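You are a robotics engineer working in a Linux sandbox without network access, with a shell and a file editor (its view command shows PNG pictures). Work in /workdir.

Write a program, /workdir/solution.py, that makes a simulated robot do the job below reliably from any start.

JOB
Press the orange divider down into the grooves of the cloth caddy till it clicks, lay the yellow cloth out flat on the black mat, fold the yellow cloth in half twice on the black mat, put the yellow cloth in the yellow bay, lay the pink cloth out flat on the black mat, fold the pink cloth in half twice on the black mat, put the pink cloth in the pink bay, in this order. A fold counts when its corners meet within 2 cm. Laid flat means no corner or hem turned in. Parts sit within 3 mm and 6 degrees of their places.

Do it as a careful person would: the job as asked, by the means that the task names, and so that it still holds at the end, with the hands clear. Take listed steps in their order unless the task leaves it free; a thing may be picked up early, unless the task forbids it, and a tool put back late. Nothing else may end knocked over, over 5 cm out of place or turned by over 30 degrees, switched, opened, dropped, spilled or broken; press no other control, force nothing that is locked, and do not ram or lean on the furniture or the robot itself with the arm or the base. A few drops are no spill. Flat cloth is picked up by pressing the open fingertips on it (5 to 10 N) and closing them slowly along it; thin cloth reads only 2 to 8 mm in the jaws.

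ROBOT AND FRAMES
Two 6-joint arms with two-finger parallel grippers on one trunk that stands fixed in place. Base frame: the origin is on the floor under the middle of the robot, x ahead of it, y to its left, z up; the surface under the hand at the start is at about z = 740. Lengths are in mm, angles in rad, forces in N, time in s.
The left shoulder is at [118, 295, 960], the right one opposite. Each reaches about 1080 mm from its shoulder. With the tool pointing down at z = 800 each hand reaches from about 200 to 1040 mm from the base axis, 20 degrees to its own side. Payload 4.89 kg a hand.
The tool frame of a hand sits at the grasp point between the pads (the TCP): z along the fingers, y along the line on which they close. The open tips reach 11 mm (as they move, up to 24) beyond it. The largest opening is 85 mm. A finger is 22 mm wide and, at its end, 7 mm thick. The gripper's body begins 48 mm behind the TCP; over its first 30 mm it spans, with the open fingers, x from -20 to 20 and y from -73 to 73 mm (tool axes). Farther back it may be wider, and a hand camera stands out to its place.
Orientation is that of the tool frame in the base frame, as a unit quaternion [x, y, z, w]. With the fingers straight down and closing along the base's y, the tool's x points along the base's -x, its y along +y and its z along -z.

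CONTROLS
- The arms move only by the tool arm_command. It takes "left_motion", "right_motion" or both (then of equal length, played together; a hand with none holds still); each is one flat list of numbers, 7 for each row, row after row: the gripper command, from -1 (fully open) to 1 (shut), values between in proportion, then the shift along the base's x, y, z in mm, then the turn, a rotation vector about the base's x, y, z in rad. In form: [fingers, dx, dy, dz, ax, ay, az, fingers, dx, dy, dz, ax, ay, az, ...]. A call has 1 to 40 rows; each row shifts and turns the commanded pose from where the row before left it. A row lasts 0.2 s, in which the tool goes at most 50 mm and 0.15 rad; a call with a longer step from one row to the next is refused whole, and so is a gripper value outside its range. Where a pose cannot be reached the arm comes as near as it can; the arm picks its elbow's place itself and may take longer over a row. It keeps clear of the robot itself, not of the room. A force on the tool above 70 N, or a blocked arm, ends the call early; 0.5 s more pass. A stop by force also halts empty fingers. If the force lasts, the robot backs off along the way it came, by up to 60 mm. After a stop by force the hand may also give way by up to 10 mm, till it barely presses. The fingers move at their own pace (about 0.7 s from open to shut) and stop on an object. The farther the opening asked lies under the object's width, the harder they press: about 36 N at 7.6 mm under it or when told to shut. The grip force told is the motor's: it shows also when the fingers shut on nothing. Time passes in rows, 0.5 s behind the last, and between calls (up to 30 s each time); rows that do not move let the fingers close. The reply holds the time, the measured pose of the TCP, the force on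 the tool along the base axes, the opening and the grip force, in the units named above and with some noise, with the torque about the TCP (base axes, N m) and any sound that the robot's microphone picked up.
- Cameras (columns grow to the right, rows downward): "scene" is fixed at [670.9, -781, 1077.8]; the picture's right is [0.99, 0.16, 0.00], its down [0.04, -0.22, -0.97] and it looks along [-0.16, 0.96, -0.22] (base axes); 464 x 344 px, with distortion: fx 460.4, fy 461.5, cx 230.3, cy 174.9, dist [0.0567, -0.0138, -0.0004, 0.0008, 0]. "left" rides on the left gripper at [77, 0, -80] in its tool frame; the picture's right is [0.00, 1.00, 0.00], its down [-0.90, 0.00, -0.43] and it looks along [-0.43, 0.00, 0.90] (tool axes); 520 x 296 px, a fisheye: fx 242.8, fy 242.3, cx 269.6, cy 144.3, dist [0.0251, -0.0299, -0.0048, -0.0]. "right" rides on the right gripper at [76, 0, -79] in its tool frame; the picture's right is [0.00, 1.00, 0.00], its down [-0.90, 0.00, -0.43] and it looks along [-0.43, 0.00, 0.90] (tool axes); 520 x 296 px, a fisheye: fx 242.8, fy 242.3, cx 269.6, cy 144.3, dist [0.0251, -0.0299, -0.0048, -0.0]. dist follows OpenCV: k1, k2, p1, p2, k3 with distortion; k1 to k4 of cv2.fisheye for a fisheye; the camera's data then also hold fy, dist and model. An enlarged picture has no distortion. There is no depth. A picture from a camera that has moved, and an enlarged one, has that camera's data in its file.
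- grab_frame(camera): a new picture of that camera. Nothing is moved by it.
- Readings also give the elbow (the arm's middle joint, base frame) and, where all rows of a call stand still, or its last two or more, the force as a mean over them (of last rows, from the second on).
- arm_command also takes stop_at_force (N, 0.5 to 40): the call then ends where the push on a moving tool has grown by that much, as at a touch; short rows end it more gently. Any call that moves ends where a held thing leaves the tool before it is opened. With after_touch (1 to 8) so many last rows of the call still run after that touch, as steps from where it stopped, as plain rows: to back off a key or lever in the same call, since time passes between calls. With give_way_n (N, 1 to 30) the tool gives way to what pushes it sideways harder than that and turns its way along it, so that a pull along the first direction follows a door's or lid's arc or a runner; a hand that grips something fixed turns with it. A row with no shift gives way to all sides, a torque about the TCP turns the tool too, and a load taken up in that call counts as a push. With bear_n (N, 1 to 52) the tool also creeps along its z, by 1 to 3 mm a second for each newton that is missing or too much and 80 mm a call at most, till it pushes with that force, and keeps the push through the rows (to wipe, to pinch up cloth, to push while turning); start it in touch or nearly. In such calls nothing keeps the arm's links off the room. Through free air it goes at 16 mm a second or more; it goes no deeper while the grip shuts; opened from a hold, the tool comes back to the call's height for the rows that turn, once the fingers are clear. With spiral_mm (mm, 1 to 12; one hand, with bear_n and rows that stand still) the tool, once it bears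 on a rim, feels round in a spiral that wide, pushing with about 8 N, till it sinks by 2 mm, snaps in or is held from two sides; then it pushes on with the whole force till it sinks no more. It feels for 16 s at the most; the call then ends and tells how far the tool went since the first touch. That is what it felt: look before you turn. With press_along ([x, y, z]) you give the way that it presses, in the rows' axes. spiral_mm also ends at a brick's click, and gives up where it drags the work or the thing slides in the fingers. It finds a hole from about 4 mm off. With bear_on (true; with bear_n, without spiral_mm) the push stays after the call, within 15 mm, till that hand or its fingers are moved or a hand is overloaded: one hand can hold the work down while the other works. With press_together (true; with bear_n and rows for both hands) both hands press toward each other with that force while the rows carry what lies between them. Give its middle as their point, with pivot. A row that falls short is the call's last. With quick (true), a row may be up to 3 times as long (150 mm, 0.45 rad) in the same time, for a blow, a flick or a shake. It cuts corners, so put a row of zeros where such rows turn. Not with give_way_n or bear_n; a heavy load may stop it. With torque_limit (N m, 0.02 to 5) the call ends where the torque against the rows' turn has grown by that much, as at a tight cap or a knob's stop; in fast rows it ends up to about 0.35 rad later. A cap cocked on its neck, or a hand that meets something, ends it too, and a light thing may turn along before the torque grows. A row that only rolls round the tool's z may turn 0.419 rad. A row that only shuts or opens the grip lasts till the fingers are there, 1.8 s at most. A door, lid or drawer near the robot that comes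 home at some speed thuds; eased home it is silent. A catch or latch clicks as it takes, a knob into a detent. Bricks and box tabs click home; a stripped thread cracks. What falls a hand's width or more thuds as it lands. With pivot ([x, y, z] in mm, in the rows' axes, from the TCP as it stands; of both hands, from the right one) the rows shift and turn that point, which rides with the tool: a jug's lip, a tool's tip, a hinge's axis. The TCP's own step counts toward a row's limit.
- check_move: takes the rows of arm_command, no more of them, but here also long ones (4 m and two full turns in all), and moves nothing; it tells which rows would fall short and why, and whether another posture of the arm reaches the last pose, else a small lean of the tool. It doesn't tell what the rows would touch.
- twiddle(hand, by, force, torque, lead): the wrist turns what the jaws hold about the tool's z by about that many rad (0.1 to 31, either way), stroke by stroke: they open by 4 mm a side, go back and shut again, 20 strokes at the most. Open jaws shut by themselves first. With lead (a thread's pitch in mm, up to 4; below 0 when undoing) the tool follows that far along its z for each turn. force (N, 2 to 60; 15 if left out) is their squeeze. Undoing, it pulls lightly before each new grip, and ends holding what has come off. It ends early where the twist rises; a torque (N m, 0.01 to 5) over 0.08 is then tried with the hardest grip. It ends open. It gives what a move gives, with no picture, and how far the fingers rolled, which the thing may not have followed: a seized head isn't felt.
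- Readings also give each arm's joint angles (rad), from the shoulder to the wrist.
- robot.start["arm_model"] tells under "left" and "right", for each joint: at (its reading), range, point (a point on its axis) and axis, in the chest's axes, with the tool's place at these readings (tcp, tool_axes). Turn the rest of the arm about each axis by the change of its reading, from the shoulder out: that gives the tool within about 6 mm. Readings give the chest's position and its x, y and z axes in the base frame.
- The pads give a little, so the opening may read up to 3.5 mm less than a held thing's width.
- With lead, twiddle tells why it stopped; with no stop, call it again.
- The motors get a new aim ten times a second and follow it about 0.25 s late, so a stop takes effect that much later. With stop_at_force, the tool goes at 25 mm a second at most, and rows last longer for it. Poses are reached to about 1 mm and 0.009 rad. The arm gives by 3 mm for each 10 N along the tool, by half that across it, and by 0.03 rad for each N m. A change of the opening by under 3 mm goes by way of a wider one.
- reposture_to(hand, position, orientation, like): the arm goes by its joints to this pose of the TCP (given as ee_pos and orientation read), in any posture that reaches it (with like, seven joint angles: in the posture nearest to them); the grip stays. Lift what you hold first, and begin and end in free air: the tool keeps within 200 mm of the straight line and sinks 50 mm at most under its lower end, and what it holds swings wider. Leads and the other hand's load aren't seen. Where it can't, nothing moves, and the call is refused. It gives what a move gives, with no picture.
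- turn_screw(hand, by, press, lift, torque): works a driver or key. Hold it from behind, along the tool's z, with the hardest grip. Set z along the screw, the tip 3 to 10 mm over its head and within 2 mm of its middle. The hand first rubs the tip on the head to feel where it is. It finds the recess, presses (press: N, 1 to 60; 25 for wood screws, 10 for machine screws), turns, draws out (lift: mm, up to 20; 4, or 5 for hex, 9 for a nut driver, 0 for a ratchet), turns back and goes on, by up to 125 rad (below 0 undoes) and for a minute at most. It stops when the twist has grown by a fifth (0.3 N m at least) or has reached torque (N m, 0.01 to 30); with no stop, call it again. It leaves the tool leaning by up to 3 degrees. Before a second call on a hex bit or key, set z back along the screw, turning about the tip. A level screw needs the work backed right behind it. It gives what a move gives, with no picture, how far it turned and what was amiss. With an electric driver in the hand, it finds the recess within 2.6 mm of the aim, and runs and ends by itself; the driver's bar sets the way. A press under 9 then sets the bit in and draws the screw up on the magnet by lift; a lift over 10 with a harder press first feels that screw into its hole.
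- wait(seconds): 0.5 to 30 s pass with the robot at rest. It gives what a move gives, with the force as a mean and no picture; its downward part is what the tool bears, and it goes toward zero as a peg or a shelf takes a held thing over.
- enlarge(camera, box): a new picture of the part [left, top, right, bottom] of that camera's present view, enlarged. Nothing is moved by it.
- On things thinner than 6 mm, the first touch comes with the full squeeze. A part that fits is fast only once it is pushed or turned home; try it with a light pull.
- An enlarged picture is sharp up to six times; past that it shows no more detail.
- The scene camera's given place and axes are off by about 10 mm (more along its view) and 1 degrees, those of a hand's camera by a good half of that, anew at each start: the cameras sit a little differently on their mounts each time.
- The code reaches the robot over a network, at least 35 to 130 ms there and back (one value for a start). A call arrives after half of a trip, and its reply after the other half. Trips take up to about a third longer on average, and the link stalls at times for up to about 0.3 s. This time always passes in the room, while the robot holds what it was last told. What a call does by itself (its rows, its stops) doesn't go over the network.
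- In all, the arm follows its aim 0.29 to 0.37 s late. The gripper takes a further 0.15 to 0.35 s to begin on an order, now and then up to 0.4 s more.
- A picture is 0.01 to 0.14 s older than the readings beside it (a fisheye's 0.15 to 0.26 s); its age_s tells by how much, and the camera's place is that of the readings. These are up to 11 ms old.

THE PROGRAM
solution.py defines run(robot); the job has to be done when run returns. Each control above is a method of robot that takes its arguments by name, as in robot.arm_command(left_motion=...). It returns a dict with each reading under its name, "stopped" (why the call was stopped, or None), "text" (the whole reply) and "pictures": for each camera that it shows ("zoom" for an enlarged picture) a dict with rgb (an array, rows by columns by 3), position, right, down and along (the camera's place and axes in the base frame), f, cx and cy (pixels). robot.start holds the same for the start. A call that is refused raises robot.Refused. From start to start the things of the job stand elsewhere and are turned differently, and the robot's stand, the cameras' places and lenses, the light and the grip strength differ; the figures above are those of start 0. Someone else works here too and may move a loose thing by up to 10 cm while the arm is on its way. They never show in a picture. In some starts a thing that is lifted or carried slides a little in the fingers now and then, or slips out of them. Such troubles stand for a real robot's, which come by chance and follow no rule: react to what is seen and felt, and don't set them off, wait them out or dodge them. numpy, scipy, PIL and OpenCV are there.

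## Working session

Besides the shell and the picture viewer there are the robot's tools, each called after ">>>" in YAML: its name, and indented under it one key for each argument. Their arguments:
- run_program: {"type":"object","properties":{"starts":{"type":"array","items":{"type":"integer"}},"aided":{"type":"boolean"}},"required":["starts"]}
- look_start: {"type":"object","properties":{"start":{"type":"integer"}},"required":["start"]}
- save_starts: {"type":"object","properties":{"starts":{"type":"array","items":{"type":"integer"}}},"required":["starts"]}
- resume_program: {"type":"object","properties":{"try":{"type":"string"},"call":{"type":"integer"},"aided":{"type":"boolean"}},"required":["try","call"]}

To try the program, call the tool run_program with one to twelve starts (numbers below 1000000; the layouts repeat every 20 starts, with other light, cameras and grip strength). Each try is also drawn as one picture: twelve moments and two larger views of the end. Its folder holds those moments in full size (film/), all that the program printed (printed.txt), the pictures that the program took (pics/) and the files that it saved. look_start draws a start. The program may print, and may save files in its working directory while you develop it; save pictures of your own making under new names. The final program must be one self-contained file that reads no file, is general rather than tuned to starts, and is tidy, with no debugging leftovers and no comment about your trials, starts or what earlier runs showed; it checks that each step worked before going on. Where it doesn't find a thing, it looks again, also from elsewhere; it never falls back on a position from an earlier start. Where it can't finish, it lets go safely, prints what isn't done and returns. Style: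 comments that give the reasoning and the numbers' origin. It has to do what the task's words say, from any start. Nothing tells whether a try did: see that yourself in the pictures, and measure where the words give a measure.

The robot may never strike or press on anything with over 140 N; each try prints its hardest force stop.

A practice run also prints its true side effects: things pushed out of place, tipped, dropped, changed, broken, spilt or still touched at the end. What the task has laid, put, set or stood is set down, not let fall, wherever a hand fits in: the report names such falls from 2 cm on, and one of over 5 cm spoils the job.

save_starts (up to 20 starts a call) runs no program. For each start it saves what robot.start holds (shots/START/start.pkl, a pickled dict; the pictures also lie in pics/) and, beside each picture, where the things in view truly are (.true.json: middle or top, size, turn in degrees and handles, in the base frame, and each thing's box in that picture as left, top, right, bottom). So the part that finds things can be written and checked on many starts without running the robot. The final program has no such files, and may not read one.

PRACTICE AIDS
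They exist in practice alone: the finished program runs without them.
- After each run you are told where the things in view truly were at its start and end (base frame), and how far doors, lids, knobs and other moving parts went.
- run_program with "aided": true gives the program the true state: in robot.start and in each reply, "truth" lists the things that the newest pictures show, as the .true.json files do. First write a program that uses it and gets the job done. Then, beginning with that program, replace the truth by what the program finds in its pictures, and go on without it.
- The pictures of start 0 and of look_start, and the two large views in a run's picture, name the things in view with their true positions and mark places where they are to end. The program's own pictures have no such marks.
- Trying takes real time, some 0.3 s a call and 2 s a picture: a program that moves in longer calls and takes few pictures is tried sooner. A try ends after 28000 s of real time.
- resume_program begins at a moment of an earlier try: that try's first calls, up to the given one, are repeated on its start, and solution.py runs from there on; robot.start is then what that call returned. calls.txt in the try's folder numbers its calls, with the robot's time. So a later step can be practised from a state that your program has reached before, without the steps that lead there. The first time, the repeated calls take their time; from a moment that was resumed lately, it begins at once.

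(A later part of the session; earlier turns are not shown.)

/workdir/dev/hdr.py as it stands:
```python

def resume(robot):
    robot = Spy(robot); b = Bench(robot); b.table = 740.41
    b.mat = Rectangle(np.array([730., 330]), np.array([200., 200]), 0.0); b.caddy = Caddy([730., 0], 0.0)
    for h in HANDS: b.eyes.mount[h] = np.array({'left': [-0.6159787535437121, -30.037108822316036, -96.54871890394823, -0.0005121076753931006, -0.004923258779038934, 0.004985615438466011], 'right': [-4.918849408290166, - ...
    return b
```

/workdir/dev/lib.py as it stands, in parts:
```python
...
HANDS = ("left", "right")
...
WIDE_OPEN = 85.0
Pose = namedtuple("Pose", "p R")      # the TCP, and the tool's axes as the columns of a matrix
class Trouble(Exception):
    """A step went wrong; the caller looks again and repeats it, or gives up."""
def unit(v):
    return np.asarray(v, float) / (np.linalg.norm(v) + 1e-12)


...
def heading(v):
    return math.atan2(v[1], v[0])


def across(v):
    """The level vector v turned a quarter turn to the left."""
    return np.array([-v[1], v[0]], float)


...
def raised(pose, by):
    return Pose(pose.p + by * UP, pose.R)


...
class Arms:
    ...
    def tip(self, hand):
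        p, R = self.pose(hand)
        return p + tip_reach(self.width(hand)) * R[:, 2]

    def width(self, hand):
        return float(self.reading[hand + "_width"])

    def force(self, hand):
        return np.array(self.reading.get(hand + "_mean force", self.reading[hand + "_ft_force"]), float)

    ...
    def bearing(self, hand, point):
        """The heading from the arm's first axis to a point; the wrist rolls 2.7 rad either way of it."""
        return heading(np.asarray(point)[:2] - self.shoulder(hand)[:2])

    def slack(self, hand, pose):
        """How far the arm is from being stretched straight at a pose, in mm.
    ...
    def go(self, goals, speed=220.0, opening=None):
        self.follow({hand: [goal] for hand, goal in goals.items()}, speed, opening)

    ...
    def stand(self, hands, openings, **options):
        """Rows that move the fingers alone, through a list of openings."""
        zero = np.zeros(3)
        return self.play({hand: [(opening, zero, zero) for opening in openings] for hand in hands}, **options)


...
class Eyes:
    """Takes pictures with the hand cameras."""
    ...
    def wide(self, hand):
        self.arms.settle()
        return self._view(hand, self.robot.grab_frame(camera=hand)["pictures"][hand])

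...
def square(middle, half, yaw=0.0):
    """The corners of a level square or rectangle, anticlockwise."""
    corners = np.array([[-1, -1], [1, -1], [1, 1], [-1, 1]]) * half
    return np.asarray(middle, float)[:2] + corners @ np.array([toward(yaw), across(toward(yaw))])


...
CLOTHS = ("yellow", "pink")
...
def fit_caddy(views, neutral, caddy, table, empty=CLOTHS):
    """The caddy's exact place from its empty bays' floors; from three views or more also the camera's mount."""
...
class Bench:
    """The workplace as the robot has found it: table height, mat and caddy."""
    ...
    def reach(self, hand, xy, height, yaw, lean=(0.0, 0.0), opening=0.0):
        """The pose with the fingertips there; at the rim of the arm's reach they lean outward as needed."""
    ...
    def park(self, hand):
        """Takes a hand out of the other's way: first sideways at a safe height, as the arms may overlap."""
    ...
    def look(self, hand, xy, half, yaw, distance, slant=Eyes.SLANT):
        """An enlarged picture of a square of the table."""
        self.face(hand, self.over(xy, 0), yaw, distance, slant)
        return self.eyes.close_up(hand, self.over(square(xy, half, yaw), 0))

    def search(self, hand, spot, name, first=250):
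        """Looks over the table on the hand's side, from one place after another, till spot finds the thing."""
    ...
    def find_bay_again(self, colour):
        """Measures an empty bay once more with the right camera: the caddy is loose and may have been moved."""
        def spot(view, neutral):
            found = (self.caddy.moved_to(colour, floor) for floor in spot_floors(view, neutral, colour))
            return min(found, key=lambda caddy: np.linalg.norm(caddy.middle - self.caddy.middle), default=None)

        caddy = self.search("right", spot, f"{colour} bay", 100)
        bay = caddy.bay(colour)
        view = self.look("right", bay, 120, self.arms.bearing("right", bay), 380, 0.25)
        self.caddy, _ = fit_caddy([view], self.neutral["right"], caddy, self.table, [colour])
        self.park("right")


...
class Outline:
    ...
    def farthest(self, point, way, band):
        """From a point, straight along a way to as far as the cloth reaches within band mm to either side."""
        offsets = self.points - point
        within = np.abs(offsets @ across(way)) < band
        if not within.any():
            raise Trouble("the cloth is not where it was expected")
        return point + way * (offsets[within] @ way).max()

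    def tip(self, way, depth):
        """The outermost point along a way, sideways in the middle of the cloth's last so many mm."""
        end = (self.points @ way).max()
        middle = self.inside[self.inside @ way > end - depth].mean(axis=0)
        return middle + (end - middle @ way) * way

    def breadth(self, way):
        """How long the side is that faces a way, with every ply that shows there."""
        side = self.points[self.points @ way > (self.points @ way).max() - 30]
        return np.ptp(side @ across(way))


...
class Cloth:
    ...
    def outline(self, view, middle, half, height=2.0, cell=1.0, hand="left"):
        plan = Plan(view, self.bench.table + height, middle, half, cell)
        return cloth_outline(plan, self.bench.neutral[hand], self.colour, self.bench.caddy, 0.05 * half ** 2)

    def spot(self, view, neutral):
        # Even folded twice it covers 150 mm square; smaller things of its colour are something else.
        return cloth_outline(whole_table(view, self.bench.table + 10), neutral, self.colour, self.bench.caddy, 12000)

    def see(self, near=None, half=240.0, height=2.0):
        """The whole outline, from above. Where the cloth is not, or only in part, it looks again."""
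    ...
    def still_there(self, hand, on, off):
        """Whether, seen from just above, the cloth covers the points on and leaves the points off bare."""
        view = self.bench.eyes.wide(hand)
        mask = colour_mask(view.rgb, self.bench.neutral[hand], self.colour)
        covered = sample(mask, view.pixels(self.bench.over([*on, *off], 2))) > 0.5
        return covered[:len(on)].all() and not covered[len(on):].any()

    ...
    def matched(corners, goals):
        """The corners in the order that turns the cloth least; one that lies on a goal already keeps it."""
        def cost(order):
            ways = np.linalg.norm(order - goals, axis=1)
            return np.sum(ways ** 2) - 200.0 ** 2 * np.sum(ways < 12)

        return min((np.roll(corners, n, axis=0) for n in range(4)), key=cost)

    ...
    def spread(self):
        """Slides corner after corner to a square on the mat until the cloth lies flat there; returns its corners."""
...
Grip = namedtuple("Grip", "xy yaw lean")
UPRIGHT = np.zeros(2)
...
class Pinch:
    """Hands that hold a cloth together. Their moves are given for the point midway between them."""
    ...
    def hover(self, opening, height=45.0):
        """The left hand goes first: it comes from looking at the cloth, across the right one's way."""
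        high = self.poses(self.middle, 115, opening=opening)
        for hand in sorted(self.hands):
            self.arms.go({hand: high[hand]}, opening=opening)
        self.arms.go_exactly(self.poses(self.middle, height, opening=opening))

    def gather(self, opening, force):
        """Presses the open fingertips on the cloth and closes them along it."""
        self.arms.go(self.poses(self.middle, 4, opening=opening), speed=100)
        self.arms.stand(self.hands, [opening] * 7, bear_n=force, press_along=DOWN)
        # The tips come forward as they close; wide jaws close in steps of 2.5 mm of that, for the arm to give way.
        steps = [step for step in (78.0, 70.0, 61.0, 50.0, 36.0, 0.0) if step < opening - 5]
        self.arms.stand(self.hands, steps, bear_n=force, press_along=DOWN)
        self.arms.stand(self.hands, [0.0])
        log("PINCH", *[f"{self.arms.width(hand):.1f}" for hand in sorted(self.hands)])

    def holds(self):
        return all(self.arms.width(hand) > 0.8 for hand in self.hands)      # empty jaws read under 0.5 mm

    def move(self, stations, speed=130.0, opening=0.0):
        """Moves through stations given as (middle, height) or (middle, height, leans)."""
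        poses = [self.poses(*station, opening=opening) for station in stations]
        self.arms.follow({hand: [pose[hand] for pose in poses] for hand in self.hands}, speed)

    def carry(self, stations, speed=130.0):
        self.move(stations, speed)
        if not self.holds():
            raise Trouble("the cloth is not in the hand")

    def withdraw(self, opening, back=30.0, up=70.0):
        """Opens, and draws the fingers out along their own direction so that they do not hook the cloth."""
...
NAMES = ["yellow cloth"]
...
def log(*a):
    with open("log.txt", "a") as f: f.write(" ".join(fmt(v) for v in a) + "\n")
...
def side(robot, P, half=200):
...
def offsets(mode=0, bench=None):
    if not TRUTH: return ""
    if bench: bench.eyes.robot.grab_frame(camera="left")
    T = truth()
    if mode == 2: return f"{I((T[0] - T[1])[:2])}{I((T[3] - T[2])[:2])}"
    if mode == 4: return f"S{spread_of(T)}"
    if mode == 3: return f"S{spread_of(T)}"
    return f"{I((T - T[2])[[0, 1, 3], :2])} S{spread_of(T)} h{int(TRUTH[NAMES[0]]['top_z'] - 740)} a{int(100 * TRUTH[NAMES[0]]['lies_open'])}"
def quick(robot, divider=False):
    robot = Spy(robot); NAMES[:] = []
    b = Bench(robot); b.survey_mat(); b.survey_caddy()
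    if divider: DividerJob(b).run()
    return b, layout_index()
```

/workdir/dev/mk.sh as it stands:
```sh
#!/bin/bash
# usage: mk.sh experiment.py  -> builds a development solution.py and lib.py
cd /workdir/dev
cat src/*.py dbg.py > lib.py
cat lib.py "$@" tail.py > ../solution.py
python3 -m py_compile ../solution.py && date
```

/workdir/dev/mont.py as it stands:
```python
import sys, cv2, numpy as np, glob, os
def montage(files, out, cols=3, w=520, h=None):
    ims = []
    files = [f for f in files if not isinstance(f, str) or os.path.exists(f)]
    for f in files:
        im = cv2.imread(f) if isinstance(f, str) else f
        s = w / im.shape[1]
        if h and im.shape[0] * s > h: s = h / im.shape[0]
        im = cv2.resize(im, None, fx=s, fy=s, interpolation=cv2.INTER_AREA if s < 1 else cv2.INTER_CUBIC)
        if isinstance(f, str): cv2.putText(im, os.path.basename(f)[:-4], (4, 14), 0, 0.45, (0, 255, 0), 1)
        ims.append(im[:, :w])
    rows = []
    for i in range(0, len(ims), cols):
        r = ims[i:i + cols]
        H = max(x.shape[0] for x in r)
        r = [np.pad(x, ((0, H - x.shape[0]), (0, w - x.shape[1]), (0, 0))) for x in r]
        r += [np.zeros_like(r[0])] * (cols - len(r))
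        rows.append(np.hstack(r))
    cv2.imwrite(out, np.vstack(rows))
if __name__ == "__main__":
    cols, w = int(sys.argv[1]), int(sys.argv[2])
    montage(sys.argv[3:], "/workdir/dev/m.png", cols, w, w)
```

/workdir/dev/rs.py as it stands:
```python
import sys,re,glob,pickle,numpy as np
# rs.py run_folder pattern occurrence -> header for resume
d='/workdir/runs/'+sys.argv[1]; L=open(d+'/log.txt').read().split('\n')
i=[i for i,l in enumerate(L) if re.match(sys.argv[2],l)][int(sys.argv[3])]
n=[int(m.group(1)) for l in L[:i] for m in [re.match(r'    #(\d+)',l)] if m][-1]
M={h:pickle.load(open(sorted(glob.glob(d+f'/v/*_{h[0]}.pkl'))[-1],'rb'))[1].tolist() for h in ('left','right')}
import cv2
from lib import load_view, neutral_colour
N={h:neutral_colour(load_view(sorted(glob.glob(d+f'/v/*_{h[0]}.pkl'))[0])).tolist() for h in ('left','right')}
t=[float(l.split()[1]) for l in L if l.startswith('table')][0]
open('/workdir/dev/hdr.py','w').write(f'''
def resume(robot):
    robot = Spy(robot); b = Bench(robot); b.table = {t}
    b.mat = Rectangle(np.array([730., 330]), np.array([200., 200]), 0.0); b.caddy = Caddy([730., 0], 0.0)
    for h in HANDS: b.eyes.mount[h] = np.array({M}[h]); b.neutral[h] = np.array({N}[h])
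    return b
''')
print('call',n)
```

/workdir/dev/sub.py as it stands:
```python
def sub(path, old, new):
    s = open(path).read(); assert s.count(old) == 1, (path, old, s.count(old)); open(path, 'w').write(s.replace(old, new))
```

View /workdir/dev/m.png

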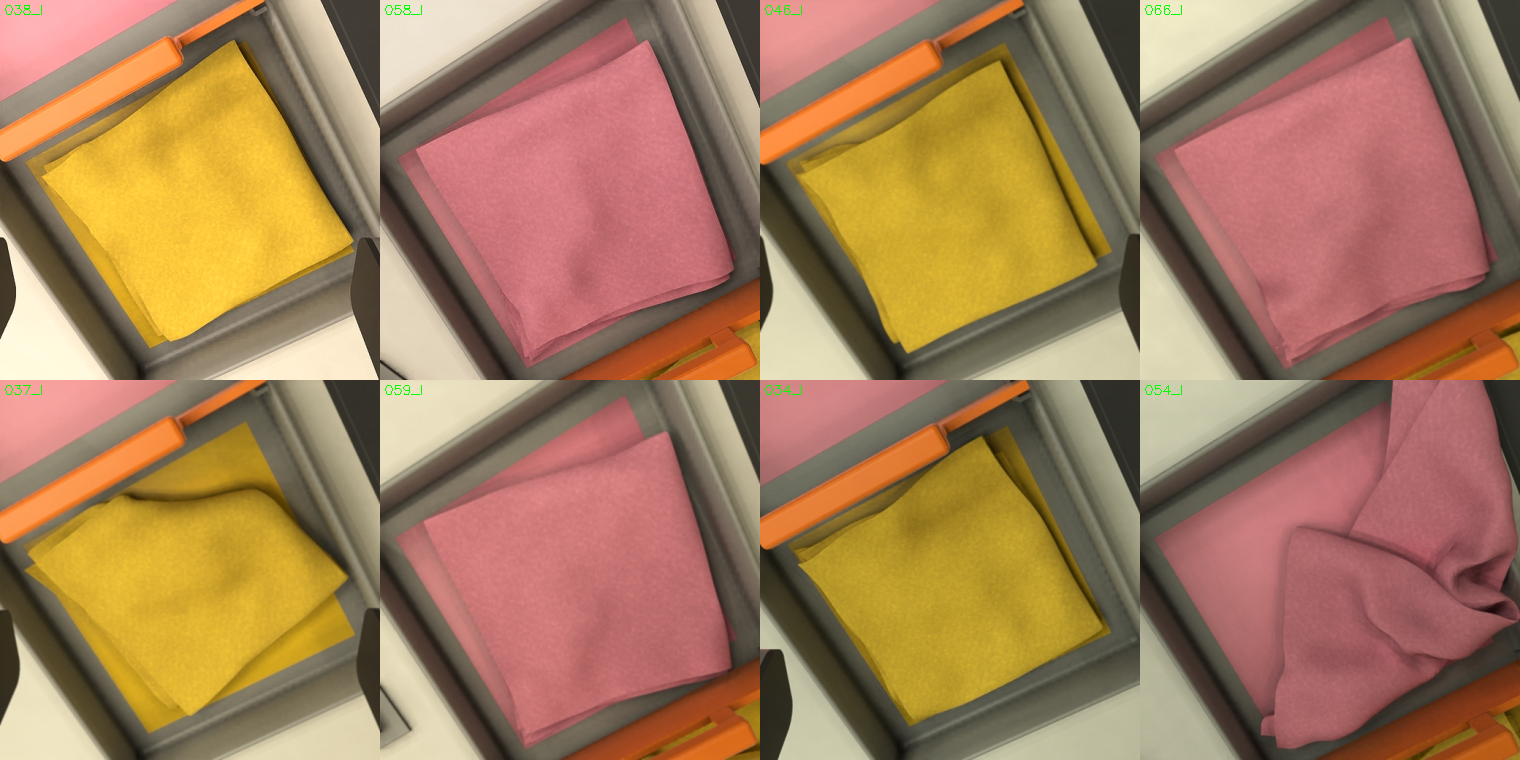

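```bash
cd /workdir/dev; cat > t20.py <<'E'
import re,glob,sys
for run in sys.argv[1:]:
  for d in sorted(glob.glob(f'/workdir/runs/{run}_*')):
    L=open(d+'/log.txt').read().split('\n'); on=False; out=[]
    for l in L:
        if re.match(r'PINCH [\d.]+$',l) and not on: on=True; out.append('| '+l.split()[1]+':')
        elif on and l.startswith('RESULT d'): on=False; out.append(l.split()[2])
        elif on:
            m=re.search(r' L n=\d+ .*? w=([\d.-]+)',l)
            if m: out.append(m.group(1))
    print(d[-3:],' '.join(out))
E
python3 t20.py 035 036; grep -n -A14 "^PINCH" ../runs/035_start249/log.txt | sed -n 1,18p | cut -c1-230
```

```text
240 | 4.4: 4.4 4.4 4.4 4.4 S14 | 6.6: 6.2 6.2 4.6 4.6 S15
241 | 5.2: 4.9 4.9 4.9 4.9 S19 | 5.3: 4.8 4.8 4.8 4.8 S11
242 | 5.1: 5.1 5.1 5.1 5.1 S20 | 7.5: 6.7 6.7 5.1 5.1 S17
243 | 4.1: 4.1 4.1 4.1 4.1 S24 | 3.9: 3.2 3.2 3.2 3.2 S15
244 | 4.3: 4.3 4.3 4.3 4.3 S25 | 5.7: 5.7 5.7 4.8 4.8 S15
245 | 4.2: 4.2 4.2 4.2 4.2 S20 | 5.0: 5.0 5.0 4.0 4.0 S90
246 | 6.3: 6.3 6.3 6.3 6.3 S15 | 7.2: 5.0 5.0 4.9 4.9 S9
247 | 6.1: 6.1 6.1 6.1 6.1 S20 | 4.8: 4.8 4.8 4.4 4.4 S26
248 
249 
250 | 6.0: 5.5 5.0 5.1 5.1 S23 | 8.3: 6.9 6.9 5.8 5.8 S17
251 | 4.9: 4.9 4.9 4.9 4.9 S16 | 6.5: 6.5 6.5 5.3 5.3 S17
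260 | 5.0: 5.0 5.0
261 | 6.5: 6.5 5.2 4.8 4.5 S27 | 5.1: 5.1 4.5 4.5 3.9 3.9 S12
262 | 6.3: 5.9 5.9 5.9 5.9 S22 | 6.1: 5.1 5.1
263 | 5.8: 5.1 5.1
264 | 5.3: 5.3 5.0 4.3 4.3 S17 | 5.8: 5.4 4.8 4.3 4.3 4.3 S11
265 | 5.6: 5.6 5.6
266 | 6.7: 6.7 6.7
267 | 6.5: 6.5 5.3 5.3 5.3 S20 | 6.5: 5.9 5.0 4.3 3.8 3.8 S24
268 | 6.0: 5.7 5.7
269 | 6.1: 6.1 6.1
270 | 5.0: 5.0 4.8 4.5 4.5 S24 | 8.9: 8.6 8.6 8.6 3.8 3.8 S241
271 | 6.2: 6.2 6.2
120:PINCH 3.1 2.8
121-    #101 [147s real 239] L n=3 p=[833.3, 298.9, 820.8] F=[0.2, -0.1, -0.5] w=2.8 g=3.3 R n=3 p=[560.0, 293.1, 820.9] F=[0.8, -0.1, -1.1] w=2.8 g=8.3  
122-    #102 [148s real 241]  
123-    #103 [150s real 249] L n=8 p=[833.5, 407.6, 922.9] F=[-3.8, -0.4, 0.0] w=2.8 g=3.3 R n=8 p=[552.6, 393.0, 932.4] F=[3.8, -0.9, -0.4] w=2.8 g=8.0  
124-    #104 [152s real 252]  
125-    #105 [155s real 264] L n=15 p=[839.0, 185.4, 771.8] F=[-1.3, -0.3, 0.2] w=3.2 g=3.8 R n=15 p=[563.7, 182.1, 772.5] F=[2.4, 0.4, -0.2] w=2.8 g=8.0  
126-    #106 [156s real 269]  
127-    #107 [158s real 274] L n=1 p=[839.0, 185.6, 772.0] F=[-0.54, 0.38, -0.11] w=29.9 g=0.1 R n=1 p=[563.5, 182.3, 772.4] F=[0.36, 0.05, 0.12] w=29.4 g=0.0  
128-    #108 [160s real 278] L n=6 p=[837.8, 146.4, 768.1] F=[0.1, -0.6, -0.5] w=29.9 g=0.2 R n=6 p=[562.5, 141.4, 771.6] F=[0.2, -0.4, 0.0] w=29.4 g=0.0  
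129-    #109 [161s real 281] L n=1 p=[837.7, 146.4, 768.0] F=[0.09, 0.05, -0.06] w=29.9 g=0.1 R n=1 p=[562.6, 141.4, 771.4] F=[0.06, 0.06, 0.09] w=29.4 g=0.1  
130-    #110 [162s real 285] L n=3 p=[837.7, 145.9, 798.2] F=[-0.2, 0.3, -1.0] w=29.9 g=0.0 R n=3 p=[567.1, 140.2, 799.6] F=[-0.9, 0.1, 0.0] w=29.4 g=0.1  
131-    #111 [164s real 289] L n=3 p=[838.6, 145.2, 867.2] F=[0.0, -0.2, -0.1] w=29.9 g=0.0 R n=3 p=[567.6, 141.9, 867.4] F=[0.1, 0.2, -0.2] w=29.4 g=0.0  
132-    #112 [165s real 292]  
133-    #113 [168s real 303] R n=12 p=[428.7, -202.5, 999.9] F=[-0.1, -0.7, -0.4] w=29.4 g=0.0  
134-    #114 [169s real 305]  
```

```bash
cd /workdir/dev; python3 rs.py 035_start249 "    #110" 0; cat > e28.py <<'E'
def run(robot):
    b = resume(robot); a = b.arms; R = b.eyes.robot
    for h in HANDS: a.opening[h] = 30.0
    def shot():
        b.eyes.wide("right"); b.eyes.wide("left"); side(R, [600, 150, 800], 120)
    shot()
    out = {h: Pose(a.aim[h].p - 30 * a.aim[h].R[:, 2], a.aim[h].R) for h in HANDS}
    a.go(out, 60); shot()
    a.go({h: raised(out[h], 70) for h in HANDS}, 120); shot()
    a.stand(["right"], [85.]); shot()
    a.stand(["right"], [0.]); shot()
E
./mk.sh hdr.py e28.py; sed -n 108,113p ../runs/035_start249/calls.txt | cut -c1-150
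```

```text
call 109
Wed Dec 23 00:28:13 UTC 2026
108 160.0 s arm_command
109 160.9 s arm_command
110 162.3 s arm_command
111 163.7 s arm_command
112 164.8 s wait
113 168.1 s arm_command
```

>>> resume_program:
  try: "035_start249"
  call: 109
  aided: true

```text
start 249: the program ran to its end; ended at 173 s after 26 calls; force stops 0; side effects: wipe yellow is still touched; picture: runs/037_start249/film.png
truly, at the start (base frame, mm): handled divider middle [644.0, -168.0, 788.0], turned -18.0 degrees; yellow cloth middle [630.0, 671.0, 755.0], its own corners [[554.0, 775.0, 747.0], [554.0, 568.0, 744.0], [705.0, 582.0, 741.0], [712.0, 776.0, 741.0]], 36% lying open; black mat top [730.0, 330.0, 740.0], turned 90.0 degrees; yellow bay top [828.0, 0.0, 744.0], turned 90.0 degrees; pink cloth middle [831.0, 671.0, 754.0], its own corners [[723.0, 769.0, 743.0], [744.0, 578.0, 741.0], [887.0, 573.0, 741.0], [900.0, 764.0, 741.0]], 37% lying open; pink bay top [632.0, 0.0, 744.0], turned 90.0 degrees; cloth caddy middle [730.0, 0.0, 760.0], turned -90.0 degrees; divider stand middle [644.0, -168.0, 751.0], turned -18.0 degrees
truly, at the end (base frame, mm): handled divider middle [644.0, -168.0, 788.0], turned -18.0 degrees; yellow cloth middle [652.0, 155.0, 759.0], its own corners [[511.0, 119.0, 753.0], [489.0, 106.0, 746.0], [745.0, 264.0, 741.0], [757.0, 271.0, 741.0]], 39% lying open; black mat top [730.0, 330.0, 740.0], turned 90.0 degrees; yellow bay top [828.0, 0.0, 744.0], turned 90.0 degrees; pink cloth middle [831.0, 670.0, 754.0], its own corners [[723.0, 769.0, 743.0], [747.0, 572.0, 741.0], [887.0, 573.0, 741.0], [900.0, 764.0, 741.0]], 38% lying open; pink bay top [632.0, 0.0, 744.0], turned 90.0 degrees; cloth caddy middle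 [730.0, 0.0, 760.0], turned -90.0 degrees; divider stand middle [644.0, -168.0, 751.0], turned -18.0 degrees
```

```bash
cd /workdir/dev; d=$(ls -d ../runs/037*); echo $d; grep -E "CRASH|TRUE" $d/log.txt | cut -c1-150 | awk 'NR%3==0'; python3 mont.py 3 440 $(ls $d/v/*.png | tail -15)
```

```text
../runs/037_start249
      TRUE yellow cloth [[519, 255, 746], [514, 191, 741], [799, 294, 741], [816, 299, 741]] top 764 open 0.53 {'centre': [680.0, 196.0, 744.0]}
      TRUE yellow cloth [[519, 255, 746], [514, 191, 741], [799, 294, 741], [816, 299, 741]] top 764 open 0.53 {'centre': [680.0, 196.0, 744.0]}
      TRUE yellow cloth [[514, 242, 747], [513, 180, 741], [794, 293, 741], [810, 298, 741]] top 788 open 0.52 {'centre': [678.0, 191.0, 747.0]}
      TRUE yellow cloth [[520, 163, 750], [494, 155, 742], [770, 275, 741], [785, 281, 741]] top 861 open 0.43 {'centre': [662.0, 174.0, 759.0]}
      TRUE yellow cloth [[510, 120, 748], [490, 106, 749], [745, 264, 741], [757, 271, 741]] top 875 open 0.41 {'centre': [653.0, 150.0, 764.0]}
      TRUE yellow cloth [[511, 119, 753], [489, 106, 746], [745, 264, 741], [757, 271, 741]] top 860 open 0.39 {'centre': [652.0, 155.0, 759.0]}
```

View /workdir/dev/m.png

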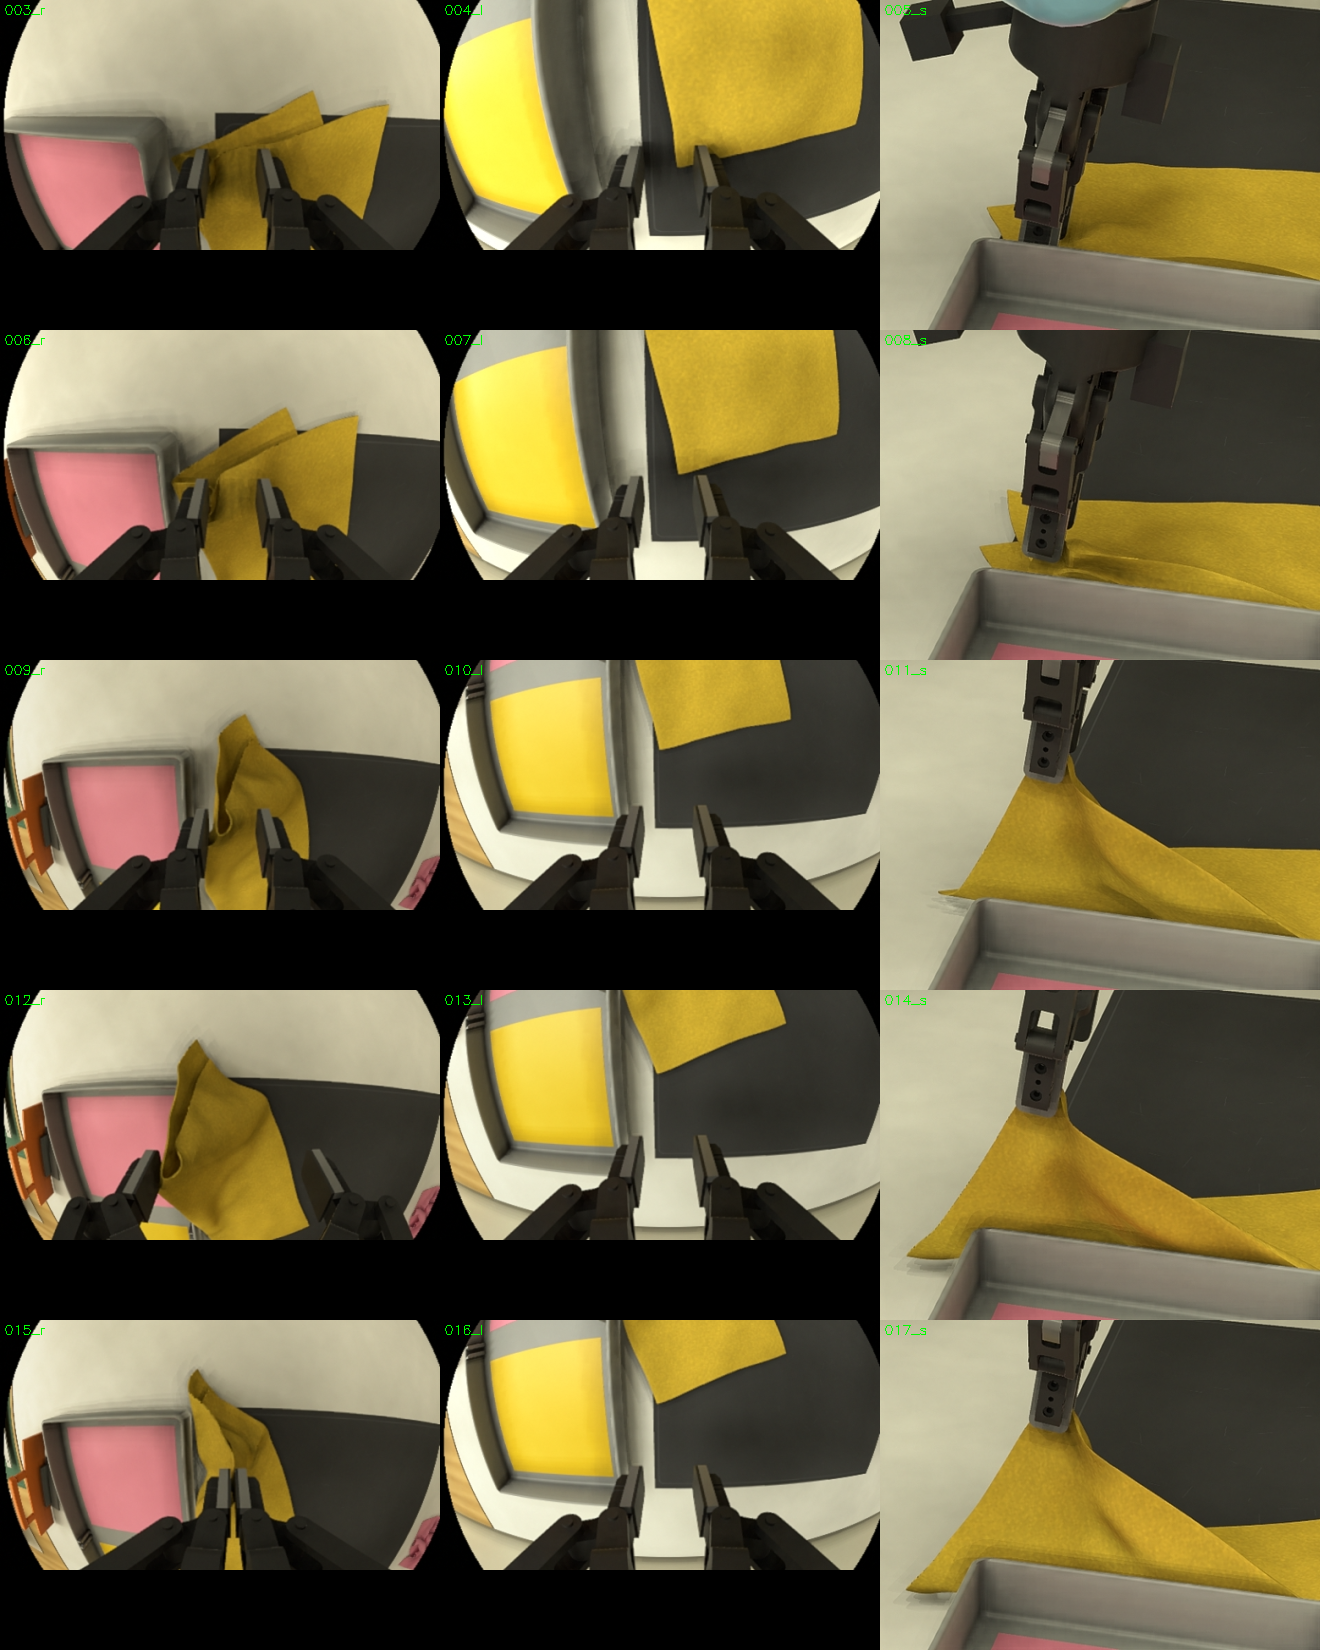

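```bash
cd /workdir/dev; cp -r src src_old_0030; cat > ed.py <<'E'
from sub import sub
sub('src/d_bench.py', '''        caddy = self.search("right", spot, f"{colour} bay", 100)
        bay = caddy.bay(colour)
        view = self.look("right", bay, 120, self.arms.bearing("right", bay), 380, 0.25)
        self.caddy, _ = fit_caddy([view], self.neutral["right"], caddy, self.table, [colour])
        self.park("right")
''', '''        def from_above(caddy):      # from aside, the divider hides part of the floor
            return self.look("right", caddy.bay(colour), 120, 1.2, 380, 0.25)

        from_above(self.caddy)
        caddy = spot(self.eyes.wide("right"), self.neutral["right"]) or self.search("right", spot, f"{colour} bay", 50)
        self.caddy, _ = fit_caddy([from_above(caddy)], self.neutral["right"], caddy, self.table, [colour])
''')
sub('src/h_pinch.py', '''        log("PINCH", *[f"{self.arms.width(hand):.1f}" for hand in sorted(self.hands)])

    def holds(self):
        return all(self.arms.width(hand) > 0.8 for hand in self.hands)      # empty jaws read under 0.5 mm
''', '''        log("PINCH", *[f"{self.arms.width(hand):.1f}" for hand in sorted(self.hands)])
        self.check()

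    def check(self):
        if not all(self.arms.holds(hand) for hand in self.hands):
            raise Trouble("the cloth is not in the hand")
''')
sub('src/h_pinch.py', '''        if not self.holds():
            raise Trouble("the cloth is not in the hand")

    def withdraw''', '''        self.check()

    def withdraw''')
sub('src/a_motion.py', '''    def force(self, hand):''', '''    def holds(self, hand):
        return self.opening[hand] == 0.0 and self.width(hand) > 0.8     # shut on nothing, the jaws read under 0.5 mm

    def force(self, hand):''')
E
python3 ed.py
cat > src/i_fold.py <<'E'


class Folding(Cloth):
    """Folds a cloth by lifting it along its middle line: the halves hang level and are laid down together."""

    TILT, TWIST, DRAG = 14.0, (0.0, 0.0), 135.0

    def take(self, pinch, opening, force, beyond, height=45.0):
        """Pinches the cloth up, once a last look has shown it under the left hand and not at the point beyond."""
        pinch.hover(opening, height)
        grip = pinch.grips["left"].xy
        if not self.still_there("left", [grip + 8 * unit(grip - beyond)], [beyond]):
            raise Trouble(f"the {self.colour} cloth has been moved")
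        pinch.gather(opening, force)

    def frame(self, outline, half):
        """The corners of a folded cloth, the near right one first, and the direction of its sides that run ahead."""
        corners = self.matched(outline.corners(), square(outline.middle, np.array(half), heading(self.ahead)))
        return corners, unit(corners[1] + corners[2] - corners[0] - corners[3])

    def fold_once(self, corners):
        """The hands take the middles of the near and the far hem; the crease ends up on the right."""
        near, far = (corners[0] + corners[3]) / 2, (corners[1] + corners[2]) / 2
        along = unit(far - near)
        aside, yaw = across(along), heading(along)
        pinch = Pinch(self.bench, {"right": Grip(near + 13 * along, yaw, UPRIGHT),
                                   "left": Grip(far - 12 * along, yaw, UPRIGHT)})
        self.take(pinch, 40.0, 7, far + 14 * along)
        start = pinch.middle
        pinch.carry([(start, 60)])
        pinch.grips["right"] = Grip(near + 10 * along, yaw, -0.15 * along)
        end = start + ((self.place - start) @ aside - 113) * aside
        pinch.carry([(start + 32 * aside, 160), (end + 220 * aside, 160)])
        pinch.carry([(end + 148 * aside, 110), (end + 48 * aside, 26), (end, 9)], 100)
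        self.arms.stand(HANDS, [30.0])
        pinch.move([(end, 5), (end - 40 * aside, 5)], 40, 30.0)
        pinch.withdraw(30.0)
        strip = self.see(end + 62 * aside, 180)
        log("RESULT f1", offsets(2), *self.sizes(strip, (150, 75)))
        return strip

    def sizes(self, outline, half):
        along = self.frame(outline, half)[1]
        return [int(outline.breadth(way)) for way in (along, -along, across(along), -across(along))] + [int(outline.area / 100)]

    def hems(self, point, along):
        """A point on the open side of the strip, and that side's direction, from close by."""
        aside = across(along)
        near = self.close_outline(point, heading(-aside), 190, Eyes.SLANT)
        first, second = (near.farthest(point + way * along, aside, 4) for way in (-23, 23))
        return (first + second) / 2, unit(second - first)

    def close_outline(self, point, yaw, distance, slant):
        near = self.outline(self.bench.look("left", point, 55, yaw, distance, slant), point, 45, 1, 0.25)
        if near is None:
            raise Trouble(f"the {self.colour} cloth has been moved")
        return near

    def fold_again(self, strip):
        corners, along = self.frame(strip, (150, 75))
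        aside = across(along)
        crease = strip.farthest((corners[0] + corners[1]) / 2, -aside, 25)
        hem, hem_way = self.hems(strip.farthest((corners[2] + corners[3]) / 2, aside, 25), along)
        outward = across(hem_way)
        pinch = Pinch(self.bench, {"left": Grip(hem - 11.2 * outward, heading(-outward), -0.5 * outward),
                                   "right": Grip(crease + 13 * aside, heading(aside), 0.1 * aside)})

        def station(way, height, tilt, back=0.0):
            heights = {"left": height, "right": height + tilt * self.TILT}
            return pinch.middle + way * along, heights, {"left": 0.7 * back * along, "right": 0.4 * back * along}

        self.take(pinch, 40.0, 7, hem + 12 * outward, 30)
        pinch.carry([station(0, 55, 0.3)])
        if not self.still_there("left", [], [hem - way * aside for way in (15, 30, 45)]):
            log("TROUBLE ply")
        for hand, twist in zip(HANDS, self.TWIST):
            pinch.grips[hand] = pinch.grips[hand]._replace(yaw=pinch.grips[hand].yaw + twist)
        pinch.carry([station(0, 80, 0.5), station(32, 165, 1), station(self.DRAG, 165, 1)])
        pinch.carry([station(self.DRAG - 67, 110, 1, 0.3), station(self.DRAG - 167, 26, 0.5, 1), station(-140, 10, 0, 1)], 100)
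        pinch.withdraw(26.0)
        packet = self.see(pinch.middle - 80 * along, 130, 4)
        log("RESULT f2", offsets(), *self.sizes(packet, (75, 75)))
        return packet
E
cat > src/j_bay.py <<'E'


class ClothJob(Folding):
    """Takes one cloth from its heap to its bay."""

    HOLD = 22.0
    HANG = 179.0

    def lift(self, packet):
        out = unit(self.ahead + self.aside)
        stack = self.close_outline(packet.tip(out, 5) - 15 * out, -1.0, 200, 0.15).tip(out, 25)
        pinch = Pinch(self.bench, {"left": Grip(stack - self.HOLD * out, heading(-out), UPRIGHT)})
        self.take(pinch, WIDE_OPEN, 9, stack + 6 * out)
        thickness = self.arms.width("left")
        pinch.carry([(pinch.middle - back * out, height) for back, height in ((11, 54), (45, 125), (107, 199), (125, 219))])
        log("RESULT z", offsets(3, self.bench))
        return thickness

    def put_away(self, packet):
        bench, arms = self.bench, self.arms
        bench.find_bay_again(self.colour)
        bench.park("right")
        thickness = self.lift(packet)
        bay, outward = bench.caddy.bay(self.colour), bench.caddy.outward(self.colour)
        way = -unit(outward + np.sign(across(outward) @ (bench.mat.middle - bay)) * across(outward))
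        yaw = min(heading(-way), 1.95)

        def hang(xy, yaw):
            Pinch(bench, {"left": Grip(xy, yaw, UPRIGHT)}).carry([(xy, 220)])

        hang((bench.mat.middle + bay - 190 * way) / 2, -0.8)
        hang(bay - 190 * way, min(yaw, 0.785))
        pinch = Pinch(bench, {"left": Grip(bay, yaw, UPRIGHT)})

        def stations(*rows):
            return [(bay + ahead * way, height, {"left": lean * way}) for ahead, height, lean in rows]

        pinch.carry(stations((-195, 215, 0), (-195, 170, 0)))
        if arms.width("left") < 0.5 * thickness:
            raise Trouble("a ply has slipped out of the jaws")
        pinch.carry(stations((-150, 125, 0), (-90, 90, 0.15), (-30, 70, 0.4), (30, 55, 0.6), (65, 35, 0.6), (86, 8, 0.6)), 80)
        log("RESULT d", arms.width("left"), offsets(4, bench))
        pinch.withdraw(30.0, 35, 30)
        arms.stand(["left"], [0.0])
        pinch.move(stations((86, 70, 0.45)))
        pinch.move(stations((86, 7, 0.45)), 40)
        pinch.move(stations((86, 130, 0.45)), 100)
        arms.go({"left": bench.reach("left", bay, 170, 0.5)})
        bench.look("left", bay, 150, -0.5, 380, 0.05)
        log("RESULT bay", offsets())

    def run(self):
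        self.put_away(self.fold_again(self.fold_once(self.spread())))
E
cat > e29.py <<'E'
def run(robot):
    b, k = quick(robot, True)
    for n, colour in enumerate(CLOTHS):
        NAMES[:] = [colour + " cloth"]
        f = ClothJob(b, colour); v = (k + 2 * n) % 4
        f.TWIST = [(0, 0), (.15, .15), (.3, .3), (.3, 0)][v]
        log("VARIANT |", f"T{v}", colour[0])
        f.run()
    b.park("left")
E
./mk.sh e29.py; cat > t21.py <<'E'
from lib import *
class A(Arms):
    def __init__(s): s.model=_AM if False else {'left': {'point': [[60.0, 420.0, 0.0]]}, 'right': {'point': [[60.0, -420.0, 0.0]]}}; s.chest=np.array([0,0,960.])
b=Bench.__new__(Bench); b.arms=A(); b.table=740
for w,h,k in ((97,179,0),(135,179,0),(68,124,.3),(0,0,0)):
    p=b.reach("right",np.array([698+w,185.]),h,math.pi/2,np.array([.4*k,.1])); print(w,h,p.R[:,2].round(2), b.arms.slack("right",p))
E
python3 t21.py
```

```text
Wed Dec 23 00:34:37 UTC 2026
97 179 [ 0.18  0.25 -0.95] 16.533637535368825
135 179 [ 0.27  0.31 -0.91] 17.036432403091908
68 124 [ 0.12  0.1  -0.99] 11.427605287850724
0 0 [ 0.   0.1 -1. ] 53.22689364467658
```

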